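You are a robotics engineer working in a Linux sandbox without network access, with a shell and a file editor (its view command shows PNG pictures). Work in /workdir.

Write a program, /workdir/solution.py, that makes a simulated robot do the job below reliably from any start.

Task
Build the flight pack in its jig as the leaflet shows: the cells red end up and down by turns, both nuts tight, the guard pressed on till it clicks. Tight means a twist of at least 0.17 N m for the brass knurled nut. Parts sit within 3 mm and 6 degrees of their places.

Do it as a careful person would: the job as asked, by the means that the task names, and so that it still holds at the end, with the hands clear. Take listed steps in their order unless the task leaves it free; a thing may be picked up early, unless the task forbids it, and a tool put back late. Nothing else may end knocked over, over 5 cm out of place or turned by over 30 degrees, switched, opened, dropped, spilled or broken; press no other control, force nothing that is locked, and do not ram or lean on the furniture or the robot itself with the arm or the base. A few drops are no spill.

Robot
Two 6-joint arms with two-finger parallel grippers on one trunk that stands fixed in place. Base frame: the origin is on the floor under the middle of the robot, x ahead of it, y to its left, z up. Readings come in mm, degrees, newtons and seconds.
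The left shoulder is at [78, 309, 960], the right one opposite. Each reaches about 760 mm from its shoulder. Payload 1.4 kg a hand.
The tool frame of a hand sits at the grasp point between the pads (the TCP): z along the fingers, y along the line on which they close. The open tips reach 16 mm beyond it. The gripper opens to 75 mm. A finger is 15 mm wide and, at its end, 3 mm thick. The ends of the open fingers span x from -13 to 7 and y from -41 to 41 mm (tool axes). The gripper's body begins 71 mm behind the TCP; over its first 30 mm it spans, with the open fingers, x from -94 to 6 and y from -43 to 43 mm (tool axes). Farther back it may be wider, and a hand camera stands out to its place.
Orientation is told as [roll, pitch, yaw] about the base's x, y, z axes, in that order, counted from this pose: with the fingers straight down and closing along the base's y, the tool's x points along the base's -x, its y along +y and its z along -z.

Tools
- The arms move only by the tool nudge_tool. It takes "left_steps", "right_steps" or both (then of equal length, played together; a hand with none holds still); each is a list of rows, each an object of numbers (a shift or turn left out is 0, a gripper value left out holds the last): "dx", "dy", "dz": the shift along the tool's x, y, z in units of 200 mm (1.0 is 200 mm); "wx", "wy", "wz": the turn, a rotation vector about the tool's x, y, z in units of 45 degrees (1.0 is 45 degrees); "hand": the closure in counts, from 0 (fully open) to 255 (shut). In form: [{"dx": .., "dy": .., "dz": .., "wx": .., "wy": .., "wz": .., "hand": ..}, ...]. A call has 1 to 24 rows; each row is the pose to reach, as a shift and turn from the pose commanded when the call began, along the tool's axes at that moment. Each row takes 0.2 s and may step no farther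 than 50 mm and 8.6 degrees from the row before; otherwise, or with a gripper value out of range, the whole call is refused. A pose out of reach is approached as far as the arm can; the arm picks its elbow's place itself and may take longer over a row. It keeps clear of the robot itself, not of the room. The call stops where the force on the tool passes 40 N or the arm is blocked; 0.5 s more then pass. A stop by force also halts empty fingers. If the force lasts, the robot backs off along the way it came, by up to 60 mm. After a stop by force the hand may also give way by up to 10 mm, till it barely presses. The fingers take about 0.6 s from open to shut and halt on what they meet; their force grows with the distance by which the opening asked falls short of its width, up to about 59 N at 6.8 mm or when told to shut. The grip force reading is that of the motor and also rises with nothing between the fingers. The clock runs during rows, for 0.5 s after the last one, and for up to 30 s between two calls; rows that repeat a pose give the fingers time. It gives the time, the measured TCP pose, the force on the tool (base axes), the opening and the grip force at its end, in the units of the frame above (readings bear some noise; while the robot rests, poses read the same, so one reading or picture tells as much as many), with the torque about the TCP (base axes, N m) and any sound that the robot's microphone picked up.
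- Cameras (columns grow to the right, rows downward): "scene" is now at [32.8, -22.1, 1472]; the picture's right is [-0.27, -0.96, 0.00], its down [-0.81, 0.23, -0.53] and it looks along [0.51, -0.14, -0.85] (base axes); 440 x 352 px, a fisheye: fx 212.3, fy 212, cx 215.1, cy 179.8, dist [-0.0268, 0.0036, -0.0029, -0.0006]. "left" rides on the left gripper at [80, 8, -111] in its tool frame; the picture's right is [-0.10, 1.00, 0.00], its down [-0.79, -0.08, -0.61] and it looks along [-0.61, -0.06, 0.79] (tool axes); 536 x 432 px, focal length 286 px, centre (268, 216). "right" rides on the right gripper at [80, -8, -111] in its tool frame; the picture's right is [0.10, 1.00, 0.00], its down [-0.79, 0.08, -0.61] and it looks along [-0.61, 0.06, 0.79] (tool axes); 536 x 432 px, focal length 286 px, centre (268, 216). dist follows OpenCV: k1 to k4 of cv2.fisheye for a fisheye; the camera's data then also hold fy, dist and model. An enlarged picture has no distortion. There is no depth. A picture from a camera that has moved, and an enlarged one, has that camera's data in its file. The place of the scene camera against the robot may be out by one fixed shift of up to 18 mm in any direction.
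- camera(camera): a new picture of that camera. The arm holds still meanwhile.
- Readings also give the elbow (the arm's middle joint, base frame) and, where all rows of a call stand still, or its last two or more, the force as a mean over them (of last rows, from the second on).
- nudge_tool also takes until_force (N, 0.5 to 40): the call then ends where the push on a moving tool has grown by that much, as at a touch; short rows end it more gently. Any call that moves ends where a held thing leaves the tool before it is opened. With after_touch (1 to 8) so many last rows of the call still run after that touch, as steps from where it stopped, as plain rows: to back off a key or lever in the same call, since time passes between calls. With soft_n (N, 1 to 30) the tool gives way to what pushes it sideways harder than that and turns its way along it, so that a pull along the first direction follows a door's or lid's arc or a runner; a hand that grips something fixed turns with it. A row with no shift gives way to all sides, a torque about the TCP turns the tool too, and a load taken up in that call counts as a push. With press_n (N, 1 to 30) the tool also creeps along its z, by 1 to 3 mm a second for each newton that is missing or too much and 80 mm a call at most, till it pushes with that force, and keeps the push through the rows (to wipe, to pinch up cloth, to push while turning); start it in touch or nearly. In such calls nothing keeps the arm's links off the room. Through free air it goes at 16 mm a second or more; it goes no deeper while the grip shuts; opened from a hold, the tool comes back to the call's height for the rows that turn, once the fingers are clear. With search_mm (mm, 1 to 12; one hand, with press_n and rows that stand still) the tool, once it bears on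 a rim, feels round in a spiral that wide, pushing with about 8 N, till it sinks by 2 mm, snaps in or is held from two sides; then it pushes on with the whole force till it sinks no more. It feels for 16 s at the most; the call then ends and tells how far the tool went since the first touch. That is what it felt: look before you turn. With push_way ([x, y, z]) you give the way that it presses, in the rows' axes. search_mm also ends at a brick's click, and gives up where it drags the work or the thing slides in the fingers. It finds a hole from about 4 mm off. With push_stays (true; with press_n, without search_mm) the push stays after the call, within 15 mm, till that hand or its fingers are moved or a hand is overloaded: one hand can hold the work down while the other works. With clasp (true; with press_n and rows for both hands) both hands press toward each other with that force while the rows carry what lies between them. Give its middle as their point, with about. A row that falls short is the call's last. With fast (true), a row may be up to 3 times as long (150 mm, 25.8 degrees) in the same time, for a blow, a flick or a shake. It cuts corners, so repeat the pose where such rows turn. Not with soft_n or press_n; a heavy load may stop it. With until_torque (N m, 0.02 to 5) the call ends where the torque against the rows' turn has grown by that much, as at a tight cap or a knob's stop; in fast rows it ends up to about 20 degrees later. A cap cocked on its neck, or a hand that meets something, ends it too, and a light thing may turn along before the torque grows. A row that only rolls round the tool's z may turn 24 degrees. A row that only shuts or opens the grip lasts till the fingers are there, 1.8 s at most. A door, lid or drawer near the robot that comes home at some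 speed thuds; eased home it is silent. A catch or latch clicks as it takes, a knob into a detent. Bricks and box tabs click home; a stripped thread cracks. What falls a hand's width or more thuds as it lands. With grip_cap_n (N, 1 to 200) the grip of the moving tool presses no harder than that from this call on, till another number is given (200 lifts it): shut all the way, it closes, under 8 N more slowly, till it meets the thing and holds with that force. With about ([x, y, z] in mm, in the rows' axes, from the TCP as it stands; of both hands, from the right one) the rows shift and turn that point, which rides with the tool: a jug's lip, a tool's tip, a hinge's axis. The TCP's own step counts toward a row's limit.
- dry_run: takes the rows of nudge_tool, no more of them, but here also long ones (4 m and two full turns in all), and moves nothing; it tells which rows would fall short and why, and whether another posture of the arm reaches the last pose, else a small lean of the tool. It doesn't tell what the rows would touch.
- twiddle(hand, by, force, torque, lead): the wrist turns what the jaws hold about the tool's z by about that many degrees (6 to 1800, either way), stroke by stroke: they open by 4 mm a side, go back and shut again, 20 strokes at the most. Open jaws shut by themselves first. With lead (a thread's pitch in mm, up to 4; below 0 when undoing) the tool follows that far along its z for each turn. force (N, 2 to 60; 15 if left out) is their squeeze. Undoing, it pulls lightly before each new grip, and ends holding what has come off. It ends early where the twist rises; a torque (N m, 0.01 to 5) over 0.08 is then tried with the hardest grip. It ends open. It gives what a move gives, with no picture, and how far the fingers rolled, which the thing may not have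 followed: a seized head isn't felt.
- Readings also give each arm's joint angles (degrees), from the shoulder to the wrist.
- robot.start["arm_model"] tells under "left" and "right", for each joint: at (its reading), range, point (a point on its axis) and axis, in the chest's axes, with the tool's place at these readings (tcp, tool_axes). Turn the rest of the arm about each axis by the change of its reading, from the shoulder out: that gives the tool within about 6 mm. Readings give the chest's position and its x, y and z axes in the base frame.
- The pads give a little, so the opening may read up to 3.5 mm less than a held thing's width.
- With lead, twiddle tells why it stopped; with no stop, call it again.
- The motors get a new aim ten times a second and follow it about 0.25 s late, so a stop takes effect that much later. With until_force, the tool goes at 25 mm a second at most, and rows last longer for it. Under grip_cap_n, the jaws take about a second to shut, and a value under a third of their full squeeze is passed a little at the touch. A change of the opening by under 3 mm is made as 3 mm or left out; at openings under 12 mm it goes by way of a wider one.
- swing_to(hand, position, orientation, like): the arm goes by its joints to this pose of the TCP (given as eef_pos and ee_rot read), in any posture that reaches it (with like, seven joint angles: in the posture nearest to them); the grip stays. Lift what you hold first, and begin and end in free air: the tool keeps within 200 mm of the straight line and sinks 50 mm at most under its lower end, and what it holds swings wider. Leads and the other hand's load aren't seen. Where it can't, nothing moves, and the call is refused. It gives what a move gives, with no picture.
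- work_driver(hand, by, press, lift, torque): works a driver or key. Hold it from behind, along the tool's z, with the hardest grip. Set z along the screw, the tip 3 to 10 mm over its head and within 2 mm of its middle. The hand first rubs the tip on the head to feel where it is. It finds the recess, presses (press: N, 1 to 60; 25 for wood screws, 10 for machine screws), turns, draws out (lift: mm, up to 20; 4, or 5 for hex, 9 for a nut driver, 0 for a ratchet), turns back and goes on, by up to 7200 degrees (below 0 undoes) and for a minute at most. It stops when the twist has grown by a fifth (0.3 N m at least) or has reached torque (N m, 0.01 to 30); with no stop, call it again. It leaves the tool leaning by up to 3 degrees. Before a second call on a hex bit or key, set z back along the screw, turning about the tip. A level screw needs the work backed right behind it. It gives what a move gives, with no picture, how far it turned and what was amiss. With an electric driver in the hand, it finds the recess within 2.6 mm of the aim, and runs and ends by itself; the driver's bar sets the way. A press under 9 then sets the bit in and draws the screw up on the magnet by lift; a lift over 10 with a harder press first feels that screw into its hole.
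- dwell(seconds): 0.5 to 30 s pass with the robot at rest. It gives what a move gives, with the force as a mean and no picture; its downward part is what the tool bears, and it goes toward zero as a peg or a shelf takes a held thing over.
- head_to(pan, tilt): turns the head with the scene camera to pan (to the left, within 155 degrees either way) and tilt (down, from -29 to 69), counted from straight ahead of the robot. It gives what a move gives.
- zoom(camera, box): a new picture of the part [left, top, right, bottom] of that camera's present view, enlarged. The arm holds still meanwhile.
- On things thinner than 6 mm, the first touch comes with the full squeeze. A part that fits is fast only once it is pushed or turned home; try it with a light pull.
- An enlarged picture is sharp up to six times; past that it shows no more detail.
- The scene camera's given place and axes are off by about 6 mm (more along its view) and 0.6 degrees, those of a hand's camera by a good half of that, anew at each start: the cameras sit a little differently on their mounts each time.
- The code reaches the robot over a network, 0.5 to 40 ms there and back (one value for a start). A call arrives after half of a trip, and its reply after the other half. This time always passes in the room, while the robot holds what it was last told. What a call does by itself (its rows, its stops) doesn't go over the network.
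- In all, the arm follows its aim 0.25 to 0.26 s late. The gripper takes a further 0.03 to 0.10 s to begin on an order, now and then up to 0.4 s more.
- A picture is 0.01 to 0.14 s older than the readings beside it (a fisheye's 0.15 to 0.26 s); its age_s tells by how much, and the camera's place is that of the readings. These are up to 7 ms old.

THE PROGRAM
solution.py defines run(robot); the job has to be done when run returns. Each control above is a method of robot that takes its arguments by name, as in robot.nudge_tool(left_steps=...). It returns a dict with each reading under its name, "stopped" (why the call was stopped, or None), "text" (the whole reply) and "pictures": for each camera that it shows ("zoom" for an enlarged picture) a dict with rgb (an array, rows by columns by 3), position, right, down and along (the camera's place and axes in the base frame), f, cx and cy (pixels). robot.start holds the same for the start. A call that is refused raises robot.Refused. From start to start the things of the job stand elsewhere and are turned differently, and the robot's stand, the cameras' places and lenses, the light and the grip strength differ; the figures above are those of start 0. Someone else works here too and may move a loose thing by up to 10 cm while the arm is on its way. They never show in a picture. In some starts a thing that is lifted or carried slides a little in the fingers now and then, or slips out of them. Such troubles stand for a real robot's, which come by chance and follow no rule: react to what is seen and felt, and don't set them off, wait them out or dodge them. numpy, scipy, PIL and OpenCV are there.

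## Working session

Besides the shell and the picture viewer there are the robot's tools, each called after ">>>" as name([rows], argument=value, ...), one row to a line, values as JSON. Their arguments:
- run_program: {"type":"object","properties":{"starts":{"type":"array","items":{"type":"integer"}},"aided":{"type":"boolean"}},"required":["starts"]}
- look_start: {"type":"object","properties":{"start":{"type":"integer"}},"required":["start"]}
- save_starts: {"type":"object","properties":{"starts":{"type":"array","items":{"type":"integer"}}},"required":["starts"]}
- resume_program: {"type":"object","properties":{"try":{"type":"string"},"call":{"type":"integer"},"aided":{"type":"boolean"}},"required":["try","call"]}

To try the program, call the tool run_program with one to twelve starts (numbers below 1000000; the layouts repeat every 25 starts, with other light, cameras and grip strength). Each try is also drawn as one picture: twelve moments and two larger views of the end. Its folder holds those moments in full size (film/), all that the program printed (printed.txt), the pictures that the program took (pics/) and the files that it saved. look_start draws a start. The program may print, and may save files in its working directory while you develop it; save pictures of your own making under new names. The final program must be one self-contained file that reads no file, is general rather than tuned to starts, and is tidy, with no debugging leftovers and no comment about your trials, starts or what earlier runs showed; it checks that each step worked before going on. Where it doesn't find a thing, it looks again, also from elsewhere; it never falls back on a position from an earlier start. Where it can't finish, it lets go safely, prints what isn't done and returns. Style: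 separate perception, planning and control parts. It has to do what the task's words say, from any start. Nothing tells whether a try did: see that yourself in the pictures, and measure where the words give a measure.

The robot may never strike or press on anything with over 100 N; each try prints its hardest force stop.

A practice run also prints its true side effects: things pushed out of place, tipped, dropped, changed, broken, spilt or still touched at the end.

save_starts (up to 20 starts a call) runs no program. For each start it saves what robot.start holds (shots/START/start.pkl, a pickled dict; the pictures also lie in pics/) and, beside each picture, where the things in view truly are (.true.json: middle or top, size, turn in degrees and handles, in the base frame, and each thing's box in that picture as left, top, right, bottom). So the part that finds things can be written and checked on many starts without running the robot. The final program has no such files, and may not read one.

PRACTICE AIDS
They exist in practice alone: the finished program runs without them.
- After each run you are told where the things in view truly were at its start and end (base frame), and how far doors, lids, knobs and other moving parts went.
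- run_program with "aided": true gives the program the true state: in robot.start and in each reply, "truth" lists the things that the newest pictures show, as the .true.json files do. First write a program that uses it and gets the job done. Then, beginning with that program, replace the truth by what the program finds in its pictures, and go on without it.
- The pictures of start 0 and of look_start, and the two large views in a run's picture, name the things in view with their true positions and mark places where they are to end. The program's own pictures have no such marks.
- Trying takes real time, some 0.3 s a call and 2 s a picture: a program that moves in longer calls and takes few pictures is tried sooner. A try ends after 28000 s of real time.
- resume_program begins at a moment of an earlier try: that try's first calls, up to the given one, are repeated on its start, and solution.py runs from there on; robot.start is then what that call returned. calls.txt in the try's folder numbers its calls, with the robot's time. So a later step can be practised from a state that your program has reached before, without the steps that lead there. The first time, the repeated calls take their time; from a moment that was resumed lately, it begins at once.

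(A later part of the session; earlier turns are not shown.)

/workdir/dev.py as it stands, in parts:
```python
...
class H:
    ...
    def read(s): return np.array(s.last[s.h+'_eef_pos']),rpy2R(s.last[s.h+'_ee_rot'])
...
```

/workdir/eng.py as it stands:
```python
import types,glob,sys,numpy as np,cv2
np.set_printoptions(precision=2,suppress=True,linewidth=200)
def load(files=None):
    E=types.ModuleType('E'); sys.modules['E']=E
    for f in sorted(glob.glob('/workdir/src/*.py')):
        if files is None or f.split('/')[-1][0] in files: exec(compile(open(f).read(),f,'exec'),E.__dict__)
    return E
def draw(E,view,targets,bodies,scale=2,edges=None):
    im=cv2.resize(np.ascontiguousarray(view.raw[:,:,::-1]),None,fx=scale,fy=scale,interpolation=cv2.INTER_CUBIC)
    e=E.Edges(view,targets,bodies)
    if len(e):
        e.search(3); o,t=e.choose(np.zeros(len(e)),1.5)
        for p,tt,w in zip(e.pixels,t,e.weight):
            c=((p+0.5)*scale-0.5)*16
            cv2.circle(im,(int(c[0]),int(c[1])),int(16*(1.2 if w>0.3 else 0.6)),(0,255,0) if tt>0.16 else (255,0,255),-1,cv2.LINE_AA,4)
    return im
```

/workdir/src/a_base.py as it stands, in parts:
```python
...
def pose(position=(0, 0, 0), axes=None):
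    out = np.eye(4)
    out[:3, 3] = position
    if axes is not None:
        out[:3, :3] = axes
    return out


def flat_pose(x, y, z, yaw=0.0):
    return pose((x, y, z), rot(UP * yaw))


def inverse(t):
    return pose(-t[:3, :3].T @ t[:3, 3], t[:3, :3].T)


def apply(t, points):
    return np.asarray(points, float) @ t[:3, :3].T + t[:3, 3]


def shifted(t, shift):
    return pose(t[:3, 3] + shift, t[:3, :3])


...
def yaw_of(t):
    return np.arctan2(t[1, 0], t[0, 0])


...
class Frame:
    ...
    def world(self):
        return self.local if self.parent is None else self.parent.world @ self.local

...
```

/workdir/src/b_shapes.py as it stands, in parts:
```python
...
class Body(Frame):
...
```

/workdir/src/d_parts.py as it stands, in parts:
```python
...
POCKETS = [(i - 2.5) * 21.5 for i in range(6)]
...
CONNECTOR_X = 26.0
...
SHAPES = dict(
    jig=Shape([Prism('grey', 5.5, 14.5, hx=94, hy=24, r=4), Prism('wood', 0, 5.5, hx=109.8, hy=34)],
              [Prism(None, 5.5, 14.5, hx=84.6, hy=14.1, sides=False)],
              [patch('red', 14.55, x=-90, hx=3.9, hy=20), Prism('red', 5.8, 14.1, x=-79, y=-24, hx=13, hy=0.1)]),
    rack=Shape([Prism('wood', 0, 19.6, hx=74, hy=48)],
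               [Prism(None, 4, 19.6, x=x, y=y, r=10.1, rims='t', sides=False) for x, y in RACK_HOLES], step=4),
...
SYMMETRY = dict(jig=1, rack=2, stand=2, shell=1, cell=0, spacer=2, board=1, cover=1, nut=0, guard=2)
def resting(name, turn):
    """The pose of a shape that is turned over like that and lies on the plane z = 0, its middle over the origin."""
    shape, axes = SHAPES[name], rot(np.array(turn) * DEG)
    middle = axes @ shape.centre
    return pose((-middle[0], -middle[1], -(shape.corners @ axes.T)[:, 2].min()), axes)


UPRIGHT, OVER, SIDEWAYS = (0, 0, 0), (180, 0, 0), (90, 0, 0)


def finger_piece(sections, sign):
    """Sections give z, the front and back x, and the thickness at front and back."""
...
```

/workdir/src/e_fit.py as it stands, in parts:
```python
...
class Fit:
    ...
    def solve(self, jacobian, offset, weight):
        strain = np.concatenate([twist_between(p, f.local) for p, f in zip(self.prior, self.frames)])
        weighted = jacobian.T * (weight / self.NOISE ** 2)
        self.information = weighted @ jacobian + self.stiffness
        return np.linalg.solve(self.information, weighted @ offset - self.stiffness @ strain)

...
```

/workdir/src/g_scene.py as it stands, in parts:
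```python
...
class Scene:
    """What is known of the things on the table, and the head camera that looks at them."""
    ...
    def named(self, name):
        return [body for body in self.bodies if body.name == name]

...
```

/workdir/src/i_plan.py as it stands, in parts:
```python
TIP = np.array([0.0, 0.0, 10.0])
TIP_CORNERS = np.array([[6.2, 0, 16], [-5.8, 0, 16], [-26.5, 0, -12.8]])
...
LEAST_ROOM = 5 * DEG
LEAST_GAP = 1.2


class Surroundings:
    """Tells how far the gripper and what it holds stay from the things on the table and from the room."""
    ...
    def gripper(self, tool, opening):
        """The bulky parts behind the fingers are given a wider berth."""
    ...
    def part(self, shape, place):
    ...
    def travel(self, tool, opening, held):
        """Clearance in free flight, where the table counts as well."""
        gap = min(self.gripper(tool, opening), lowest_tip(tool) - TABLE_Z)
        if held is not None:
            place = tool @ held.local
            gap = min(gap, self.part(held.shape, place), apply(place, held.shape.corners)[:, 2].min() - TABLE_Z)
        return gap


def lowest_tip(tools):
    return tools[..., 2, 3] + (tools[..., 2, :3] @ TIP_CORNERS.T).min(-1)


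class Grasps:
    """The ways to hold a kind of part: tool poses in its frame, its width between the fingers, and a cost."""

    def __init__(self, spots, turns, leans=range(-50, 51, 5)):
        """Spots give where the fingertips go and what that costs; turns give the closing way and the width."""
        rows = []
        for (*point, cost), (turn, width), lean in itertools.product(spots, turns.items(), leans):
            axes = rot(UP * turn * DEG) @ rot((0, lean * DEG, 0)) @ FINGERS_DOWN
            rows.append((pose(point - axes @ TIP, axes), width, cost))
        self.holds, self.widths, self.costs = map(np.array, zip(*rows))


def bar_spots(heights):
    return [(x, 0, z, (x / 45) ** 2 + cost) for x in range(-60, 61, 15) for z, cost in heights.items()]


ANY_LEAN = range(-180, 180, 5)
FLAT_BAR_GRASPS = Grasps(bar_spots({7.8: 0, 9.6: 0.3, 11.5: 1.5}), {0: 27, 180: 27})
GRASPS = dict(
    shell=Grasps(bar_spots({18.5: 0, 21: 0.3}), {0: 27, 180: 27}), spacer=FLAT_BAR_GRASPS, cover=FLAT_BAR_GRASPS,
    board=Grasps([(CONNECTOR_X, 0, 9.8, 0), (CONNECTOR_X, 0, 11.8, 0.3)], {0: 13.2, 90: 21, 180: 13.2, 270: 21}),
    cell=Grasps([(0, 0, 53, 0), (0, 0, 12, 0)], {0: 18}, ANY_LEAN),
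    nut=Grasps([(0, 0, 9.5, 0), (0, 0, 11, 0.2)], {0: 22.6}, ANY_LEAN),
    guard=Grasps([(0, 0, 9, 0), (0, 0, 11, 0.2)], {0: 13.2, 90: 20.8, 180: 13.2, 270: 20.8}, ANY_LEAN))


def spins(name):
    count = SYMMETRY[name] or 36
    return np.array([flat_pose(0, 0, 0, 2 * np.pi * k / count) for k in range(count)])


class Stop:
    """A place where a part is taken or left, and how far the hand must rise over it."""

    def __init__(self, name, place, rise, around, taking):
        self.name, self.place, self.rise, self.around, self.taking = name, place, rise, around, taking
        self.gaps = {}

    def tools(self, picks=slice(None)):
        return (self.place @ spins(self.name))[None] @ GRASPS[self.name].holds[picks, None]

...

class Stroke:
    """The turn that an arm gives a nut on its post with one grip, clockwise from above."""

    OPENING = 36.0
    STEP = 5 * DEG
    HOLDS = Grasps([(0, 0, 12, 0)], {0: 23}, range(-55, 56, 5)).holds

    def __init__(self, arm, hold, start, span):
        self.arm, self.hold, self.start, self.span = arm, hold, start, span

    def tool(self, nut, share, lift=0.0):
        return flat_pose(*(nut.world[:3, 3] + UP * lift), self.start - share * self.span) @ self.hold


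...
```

View /tmp/m.png

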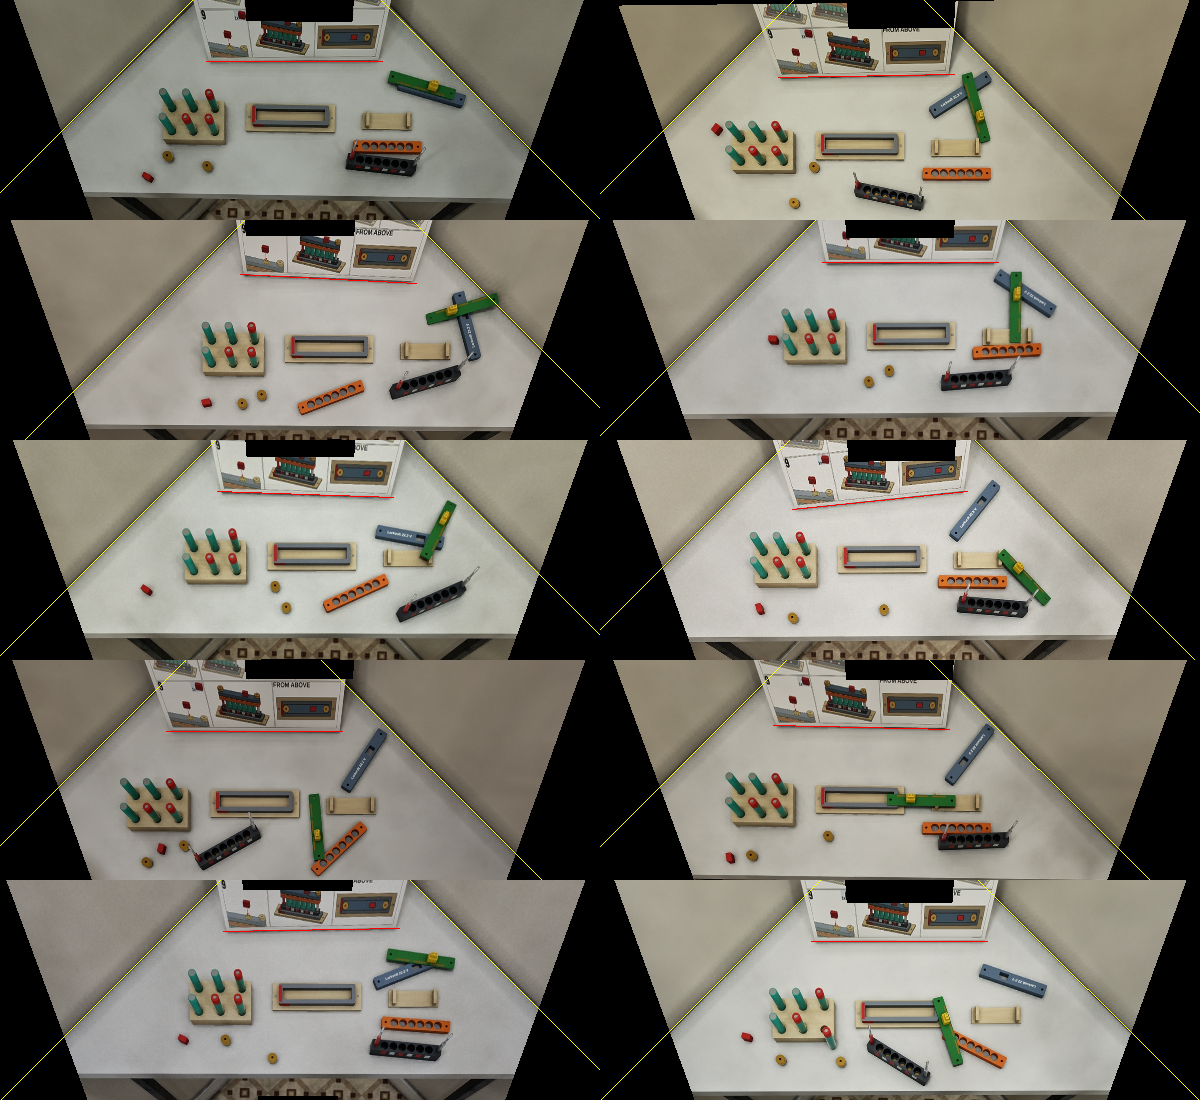

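```bash
cd /workdir; python - <<'EOF'
p='src/i_plan.py'; s=open(p).read()
a=s.index('class Grasps:'); b=s.index('class Stroke:')
s=s[:a]+'''class Grasps:
    """The ways to hold a kind of part: tool poses in its frame, its width between the fingers, and a cost."""

    def __init__(self, spots, turns, leans=range(-50, 51, 5), backs=(0,)):
        """Spots give where the fingertips go and what that costs; turns give the closing way and the width."""
        rows = []
        for (*point, cost), (turn, width), lean, back in itertools.product(spots, turns.items(), leans, backs):
            axes = rot(UP * turn * DEG) @ rot((0, lean * DEG, 0)) @ FINGERS_DOWN
            rows.append((pose(point - axes @ (TIP + UP * back), axes), width, cost + 0.2 * back))
        self.holds, self.widths, self.costs = map(np.array, zip(*rows))


def bar_spots(heights):
    return [(x, 0, z, (x / 45) ** 2 + cost) for x in (-72, *range(-60, 61, 15), 72) for z, cost in heights.items()]


ANY_LEAN = range(-180, 180, 5)
FLAT_BAR_GRASPS = Grasps(bar_spots({7.8: 0, 9.6: 0.3, 11.5: 1.5}), {0: 27, 180: 27})
GRASPS = dict(
    shell=Grasps(bar_spots({18.5: 0, 21: 0.3})[2:-2], {0: 27, 180: 27}), spacer=FLAT_BAR_GRASPS, cover=FLAT_BAR_GRASPS,
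    board=Grasps([(CONNECTOR_X, 0, 9.8, 0), (CONNECTOR_X, 0, 11.8, 0.3)], {0: 13.2, 90: 21, 180: 13.2, 270: 21}),
    cell=Grasps([(0, 0, 53, 0), (0, 0, 12, 0)], {0: 18}, ANY_LEAN, (0, 2.5)),
    nut=Grasps([(0, 0, 9.5, 0), (0, 0, 11, 0.2)], {0: 22.6}, ANY_LEAN),
    guard=Grasps([(0, 0, 9, 0), (0, 0, 11, 0.2)], {0: 13.2, 90: 20.8, 180: 13.2, 270: 20.8}, ANY_LEAN))


def spins(name):
    count = SYMMETRY[name] or 36
    return np.array([flat_pose(0, 0, 0, 2 * np.pi * k / count) for k in range(count)])


def reach_costs(arm, tools, rise):
    """Infinite where the arm cannot hold the tool so; low for an upright hand and joints far from their ends."""
    costs = np.full(tools.shape[:-2], np.inf)
    sound = (tools[..., 2, 2] < -0.4) & (np.abs(tools[..., 2, 1]) < 0.2)
    sound[sound] = ((lowest_corner(tools[sound], TIP_CORNERS) > TABLE_Z + 0.9)
                    & (lowest_corner(tools[sound], Surroundings.PALM_CORNERS) > TABLE_Z + 5))
    tools = tools[sound]
    lean = np.arccos(np.minimum(-tools[:, 2, 2], 1)) / (42 * DEG)
    tools[:, :3, 3] -= arm.errors.base_shift
    room = arm.kin.solve(tools)[1]
    tools[:, 2, 3] += rise
    room = np.minimum(room, arm.kin.solve(tools)[1])
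    cost = 3 * np.maximum(0, 1 - room / (20 * DEG)) ** 2 + lean ** 4 + 0.5 * lean ** 2
    costs[sound] = np.where(room > LEAST_ROOM, cost, np.inf)
    return costs


class Stop:
    """A place where a part is taken or left, how far the hand must rise over it, and how much its costs weigh."""

    def __init__(self, name, place, rise, around, weight=1.0):
        self.name, self.place, self.rise, self.around, self.weight = name, place, rise, around, weight
        self.gaps, self.reach = {}, {}

    def tools(self, picks=slice(None)):
        return (self.place @ spins(self.name))[None] @ GRASPS[self.name].holds[picks, None]

    def reach_costs(self, arm):
        if arm not in self.reach:
            self.reach[arm] = self.weight * reach_costs(arm, self.tools(), self.rise)
        return self.reach[arm]

    def clearance(self, grasp, spin):
        """The gripper's clearance on the way down, and the opening that gives the most of it."""
        if (grasp, spin) not in self.gaps:
            tool, width = self.tools([grasp])[0, spin], GRASPS[self.name].widths[grasp]
            options = []
            for play in (9.0, 6.0, 3.5):
                gap = play
                for height in np.linspace(0, self.rise, 4):
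                    gap = min(gap, self.around.gripper(shifted(tool, UP * height), width + 2 * play))
                    if gap < LEAST_GAP:
                        break
                options.append((gap, width + 2 * play))
                if gap >= 0.7 * play or gap < -7:
                    break
            self.gaps[grasp, spin] = max(options)
        return self.gaps[grasp, spin]

    def best_spin(self, arm, grasp):
        """The cheapest of the part's like-looking turns for a grasp: cost, tool pose and opening."""
        best, costs = (np.inf, None, None), self.reach_costs(arm)[grasp]
        for spin in np.argsort(costs):
            if costs[spin] >= best[0]:
                break
            gap, opening = self.clearance(grasp, spin)
            cost = costs[spin] + self.weight * 2.5 * max(0, 1 - gap / 6) ** 2
            if gap >= LEAST_GAP and cost < best[0]:
                best = (cost, self.tools([grasp])[0, spin], opening)
        return best

    def least_costs(self, arms):
        """For each arm and grasp, the cost as far as reach alone tells."""
        return np.array([self.reach_costs(arm).min(1) for arm in arms])

    def full_costs(self, arms):
        return np.array([[self.best_spin(arm, k)[0] for k in range(len(GRASPS[self.name].holds))] for arm in arms])


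class Transfer:
    """One arm takes a part with one grasp and leaves it elsewhere."""

    def __init__(self, arm, grasp, cost, source, target):
        self.arm, self.grasp, self.cost, self.source, self.target = arm, grasp, cost, source, target
        self.hold, self.width = GRASPS[target.name].holds[grasp], GRASPS[target.name].widths[grasp]
        _, self.take_tool, self.take_opening = source.best_spin(arm, grasp)
        _, self.leave_tool, self.leave_opening = target.best_spin(arm, grasp)


def plan_transfer(arms, source, target, extra=0.0, limit=np.inf):
    """The cheapest way to move a part between two stops with one grasp, or None; extra costs go by arm and grasp."""
    own = GRASPS[source.name].costs + np.array([[0.25 * arm.parked] for arm in arms]) + extra
    bounds = own + source.least_costs(arms) + target.least_costs(arms)
    best = None
    for side, grasp in zip(*np.unravel_index(np.argsort(bounds, axis=None), bounds.shape)):
        if bounds[side, grasp] >= limit:
            break
        cost = own[side, grasp] + source.best_spin(arms[side], grasp)[0]
        if cost < limit:
            cost += target.best_spin(arms[side], grasp)[0]
        if cost < limit:
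            best, limit = Transfer(arms[side], grasp, cost, source, target), cost
    return best


def table_stops(scene, part, count, random):
    """Free places on the table where a part could be put down, with room for the fingers round it."""
    around, jig = Surroundings(scene, [part]), scene.named('jig')[0].world
    rests, stops = RESTS[part.name], []
    for _ in range(40 * count):
        x, y, yaw = random.uniform((scene.front, -520, 0), (620, 520, 2 * np.pi))
        place = flat_pose(x, y, TABLE_Z, yaw) @ resting(part.name, rests[len(stops) % len(rests)])
        corners = apply(place, part.shape.corners)
        off_jig = (np.abs(apply(inverse(jig), corners)[:, :2]) - (130, 60)).max(1).min() > 0
        if corners[:, 0].min() > scene.front + 20 and off_jig and around.part(part.shape, place) > 20:
            stops.append(Stop(part.name, place, LIFT, around))
            if len(stops) == count:
                break
    return stops


def plan_by_way_of(arms, source, stops, goal, extra=0.0, limit=np.inf):
    """The first transfer of the cheapest way to a goal with one to three stops on the table, or None."""
    own = GRASPS[source.name].costs + REGRASP_COST
    there = np.array([stop.least_costs(arms) for stop in stops], np.float32)
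    holding = goal.full_costs(arms)
    for _ in range(3):
        onward = (there + own + holding).min((1, 2))
        holding = np.minimum(holding, (there + onward[:, None, None]).min(0))
    onward = np.minimum(onward, 50)
    bounds = (there + source.full_costs(arms) + extra).min((1, 2)) + onward
    best = None
    for k in np.argsort(bounds)[:30]:
        if bounds[k] >= limit:
            break
        plan = plan_transfer(arms, source, stops[k], extra, limit - onward[k])
        check = plan and plan_transfer(arms, stops[k], goal)
        if plan:
            plan.cost += check.cost + REGRASP_COST if check else onward[k] + 1
            if plan.cost < limit:
                best, limit = plan, plan.cost
    return best


'''+s[b:]
s=s.replace('''def lowest_tip(tools):
    return tools[..., 2, 3] + (tools[..., 2, :3] @ TIP_CORNERS.T).min(-1)''','''def lowest_corner(poses, corners):
    return poses[..., 2, 3] + (poses[..., 2, :3] @ corners.T).min(-1)''')
s=s.replace("lowest_tip(tool)","lowest_corner(tool, TIP_CORNERS)")
s=s.replace("LEAST_GAP = 1.2\n","LEAST_GAP = 1.2\nLIFT = 30.0\nREGRASP_COST = 3.0\n")
open(p,'w').write(s)
p='src/d_parts.py'; s=open(p).read()
s=s.replace('''UPRIGHT, OVER, SIDEWAYS = (0, 0, 0), (180, 0, 0), (90, 0, 0)
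''','''UPRIGHT, OVER, SIDEWAYS = (0, 0, 0), (180, 0, 0), (90, 0, 0)
RESTS = dict(shell=[UPRIGHT], spacer=[UPRIGHT], board=[UPRIGHT], cover=[UPRIGHT], cell=[UPRIGHT, OVER, SIDEWAYS],
             nut=[UPRIGHT, SIDEWAYS], guard=[UPRIGHT, SIDEWAYS])
''')
open(p,'w').write(s)
EOF
cat > t_plan.py <<'EOF'
import eng,pickle,numpy as np,cv2,glob,json,time,sys
E=eng.load('abcdefghik')
class R: pass
def desc(t):
    if t is None: return None
    f=lambda T,o:'(l%d y%d rm%d op%d)'%(np.degrees(np.arcsin(-T[2,0])),np.degrees(np.arctan2(-T[0,1],T[1,1])),np.degrees(t.arm.kin.solve(T)[1]),o-t.width)
    return '%s %.1f %s %s x%d'%(t.arm.side[0],t.cost,f(t.take_tool,t.take_opening),f(t.leave_tool,t.leave_opening),E.apply(t.hold,E.TIP)[0])
def scene(s):
    r=R(); r.start=pickle.load(open(f'shots/{s}/start.pkl','rb')); arms=[E.Arm(r,h) for h in('left','right')]
    B,walls,leaf,cam=pickle.load(open(f'/tmp/scene{s}.pkl','rb'))
    sc=E.Scene(None); sc.bodies=[E.Body(n,E.SHAPES[n],w) for n,w in B]; sc.walls=walls; sc.leaflet=E.Body('leaflet',E.SHAPES['leaflet'],leaf)
    sc.front=sc.bodies[0].world[0,3]-190
    return sc,arms
if __name__=='__main__':
  rng=np.random.default_rng(0)
  for s in map(int,sys.argv[1:]):
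    sc,arms=scene(s)
    S=sc.named('jig')[0].world@E.pose((0,0,6)); print('start',s,S[:2,3].round())
    cells=sorted(sc.named('cell'),key=lambda c:-c.world[2,2])
    steps=[(sc.named('shell')[0],S,25)]+[(c,S@E.pose((E.POCKETS[k],0,4))@E.resting('cell',E.OVER if k%2 else E.UPRIGHT),76) for c,k in zip(cells,(0,2,4,1,3,5) if len(cells)==6 else (0,2,1,3,5))]
    steps+=[(sc.named(n)[0],S@E.pose((0,0,z)),111-z) for n,z in(('spacer',55),('board',69),('cover',71))]+[(n,S@E.pose((x,0,81)),30) for n,x in zip(sc.named('nut'),E.POSTS)]+[(sc.named('guard')[0],S@E.pose((26,0,81)),26)]
    for b,goal,rise in steps:
        t0=time.time(); G=E.Stop(b.name,goal,rise,E.Surroundings(sc,[b],[E.Body(b.name,b.shape,goal)]),1.5)
        for leg in range(4):
            src=E.Stop(b.name,b.world,30,E.Surroundings(sc))
            t=E.plan_transfer(arms,src,G)
            if t is None or t.cost>9:
                v=E.plan_by_way_of(arms,src,E.table_stops(sc,b,250,rng),G,0,t.cost if t else np.inf)
                print('  ',b.name,b.world[:2,3].round(),round(E.yaw_of(b.world)/E.DEG),'direct',desc(t),'via',desc(v),v and (v.target.place[:2,3].round(),round(E.yaw_of(v.target.place)/E.DEG)),'%.1fs'%(time.time()-t0))
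                if v: b.local=v.target.place; continue
            break
        b.local=goal
EOF
(python t_plan.py 0 1 2 3 4 5 6 7 8 9 > /tmp/a.txt 2>&1 &  python t_plan.py 10 11 12 13 14 15 16 17 18 19 > /tmp/b.txt 2>&1; wait); cat /tmp/a.txt /tmp/b.txt
```

```text
start 0 [ 562. -109.]
   cell [566. 179.] 91 direct None via l 5.7 (l20 y-9 rm18 op18) (l20 y-62 rm21 op18) x0 (array([463.,  -4.]), -72) 11.8s
   cover [ 654. -378.] 93 direct None via None None 4.5s
start 1 [529. -77.]
start 2 [555.  34.]
   cover [ 621. -199.] -86 direct None via None None 4.0s
start 3 [556. -46.]
   cell [510. 242.] 90 direct l 9.7 (l49 y39 rm42 op18) (l50 y-70 rm14 op18) x0 via l 4.9 (l0 y-90 rm22 op18) (l0 y-6 rm22 op18) x0 (array([414.,  68.]), 174) 11.4s
   cover [ 671. -342.] -90 direct None via None None 4.1s
start 4 [521. 144.]
   board [ 624. -106.] 97 direct None via r 8.5 (l30 y6 rm7 op7) (l29 y8 rm29 op18) x26 (array([406.,  38.]), 99) 3.6s
   cover [ 556. -149.] -109 direct r 9.7 (l44 y71 rm32 op18) (l45 y90 rm9 op18) x72 via r 4.6 (l24 y71 rm22 op12) (l25 y83 rm19 op18) x29 (array([388., 160.]), -96) 9.9s
start 5 [534.  -0.]
   shell [434.  50.] 78 direct None via l 6.7 (l9 y-101 rm26 op18) (l10 y60 rm25 op18) x0 (array([420.,  60.]), -120) 11.2s
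start 6 [522.  -6.]
   cover [ 574. -233.] -77 direct None via r 7.2 (l-4 y102 rm8 op18) (l-5 y89 rm42 op18) x0 (array([ 399., -274.]), -91) 10.2s
start 7 [558.  35.]
   board [ 562. -261.] 35 direct None via r 10.2 (l20 y34 rm16 op18) (l19 y-99 rm27 op18) x26 (array([ 496., -400.]), -100) 2.8s
   cover [ 664. -289.] -160 direct r 9.1 (l45 y20 rm33 op18) (l45 y90 rm9 op18) x60 via r 7.9 (l30 y20 rm16 op18) (l29 y75 rm38 op18) x30 (array([428.,  -4.]), -104) 4.7s
   guard [588. 383.] 15 direct l 9.5 (l50 y14 rm39 op18) (l49 y-89 rm10 op18) x0 via l 7.8 (l20 y14 rm16 op18) (l20 y36 rm22 op18) x0 (array([472.,  45.]), -143) 3.3s
start 8 [519. 146.]
   cover [ 628. -161.] 23 direct None via r 4.7 (l25 y23 rm17 op18) (l25 y95 rm33 op18) x-29 (array([373.,  55.]), 95) 9.3s
start 9 [516.  75.]
   cover [ 629. -164.] -62 direct None via None None 7.4s
start 10 [553.  24.]
   cover [ 616. -324.] 74 direct None via None None 4.0s
start 11 [484. 101.]
   cover [ 610. -148.] -57 direct None via None None 9.9s
start 12 [526. -72.]
   cover [ 581. -412.] 15 direct None via r 5.1 (l19 y14 rm19 op18) (l19 y81 rm28 op18) x-15 (array([ 454., -316.]), 82) 7.2s
start 13 [559. -27.]
   board [ 626. -284.] 0 direct None via r 9.5 (l32 y0 rm16 op18) (l30 y-82 rm35 op18) x26 (array([ 462., -317.]), -82) 2.8s
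   cover [ 663. -309.] 56 direct None via r 9.4 (l-30 y-123 rm6 op18) (l-29 y-98 rm28 op18) x-30 (array([ 422., -394.]), 82) 3.8s
start 14 [558. -29.]
   board [ 620. -341.] -27 direct None via r 10.1 (l28 y-26 rm10 op18) (l35 y-86 rm35 op18) x26 (array([ 448., -361.]), -87) 3.7s
   cover [ 603. -271.] -101 direct r 10.9 (l49 y79 rm6 op18) (l50 y89 rm10 op18) x-30 via None None 3.8s
start 15 [551.  45.]
   board [ 502. -306.] 47 direct None via r 9.4 (l4 y46 rm17 op18) (l0 y-80 rm25 op18) x26 (array([ 448., -142.]), -80) 2.2s
   cover [ 669. -184.] -39 direct None via r 15.0 (l45 y-38 rm6 op18) (l45 y70 rm23 op18) x-15 (array([ 459., -354.]), 70) 5.0s
start 16 [490. 113.]
start 17 [499. 100.]
   board [491. -51.] 89 direct None via r 6.3 (l20 y89 rm17 op18) (l20 y-48 rm25 op18) x26 (array([402.,  -0.]), -48) 4.2s
start 18 [557. -41.]
   cell [509. 247.] 90 direct l 9.5 (l49 y9 rm46 op18) (l49 y-70 rm15 op18) x0 via l 5.1 (l0 y69 rm21 op18) (l0 y-56 rm30 op18) x0 (array([400., 130.]), 123) 13.7s
   cover [ 617. -263.] -69 direct None via None None 4.0s
start 19 [514.   1.]
   cover [ 595. -279.] 71 direct None via r 6.8 (l-14 y-109 rm12 op18) (l-14 y104 rm26 op18) x0 (array([384., -63.]), -75) 7.8s
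```

```bash
cd /workdir; ls; wc -l src/*.py; ls runs | tail -20
```

```text
__pycache__
ba.py
cal1.py
cal2.pkl
cal2.py
dev.py
dump_true.py
eng.py
fing1.py
fing2.py
harness.py
kin.py
models.py
mont.py
ortho.py
pics
plot.py
runs
shots
solution.py
src
start0
stiff.py
t_find.py
t_hull.py
t_id.py
t_id2.py
t_plan.py
t_scene.py
verb
  129 src/a_base.py
  182 src/b_shapes.py
   10 src/c_colours.py
   80 src/d_parts.py
  279 src/e_fit.py
  129 src/f_find.py
  162 src/g_scene.py
   91 src/h_kin.py
  316 src/i_plan.py
  245 src/k_arm.py
  228 src/l_hands.py
   58 src/m_job.py
 1909 total
024_start1
025_start1
026_start1
027_start1
028_start1
029_start1
030_start1
031_start1
032_start1
033_start1
034_start10
034_start11
034_start12
034_start13
034_start14
034_start15
034_start16
034_start17
034_start18
034_start19
```

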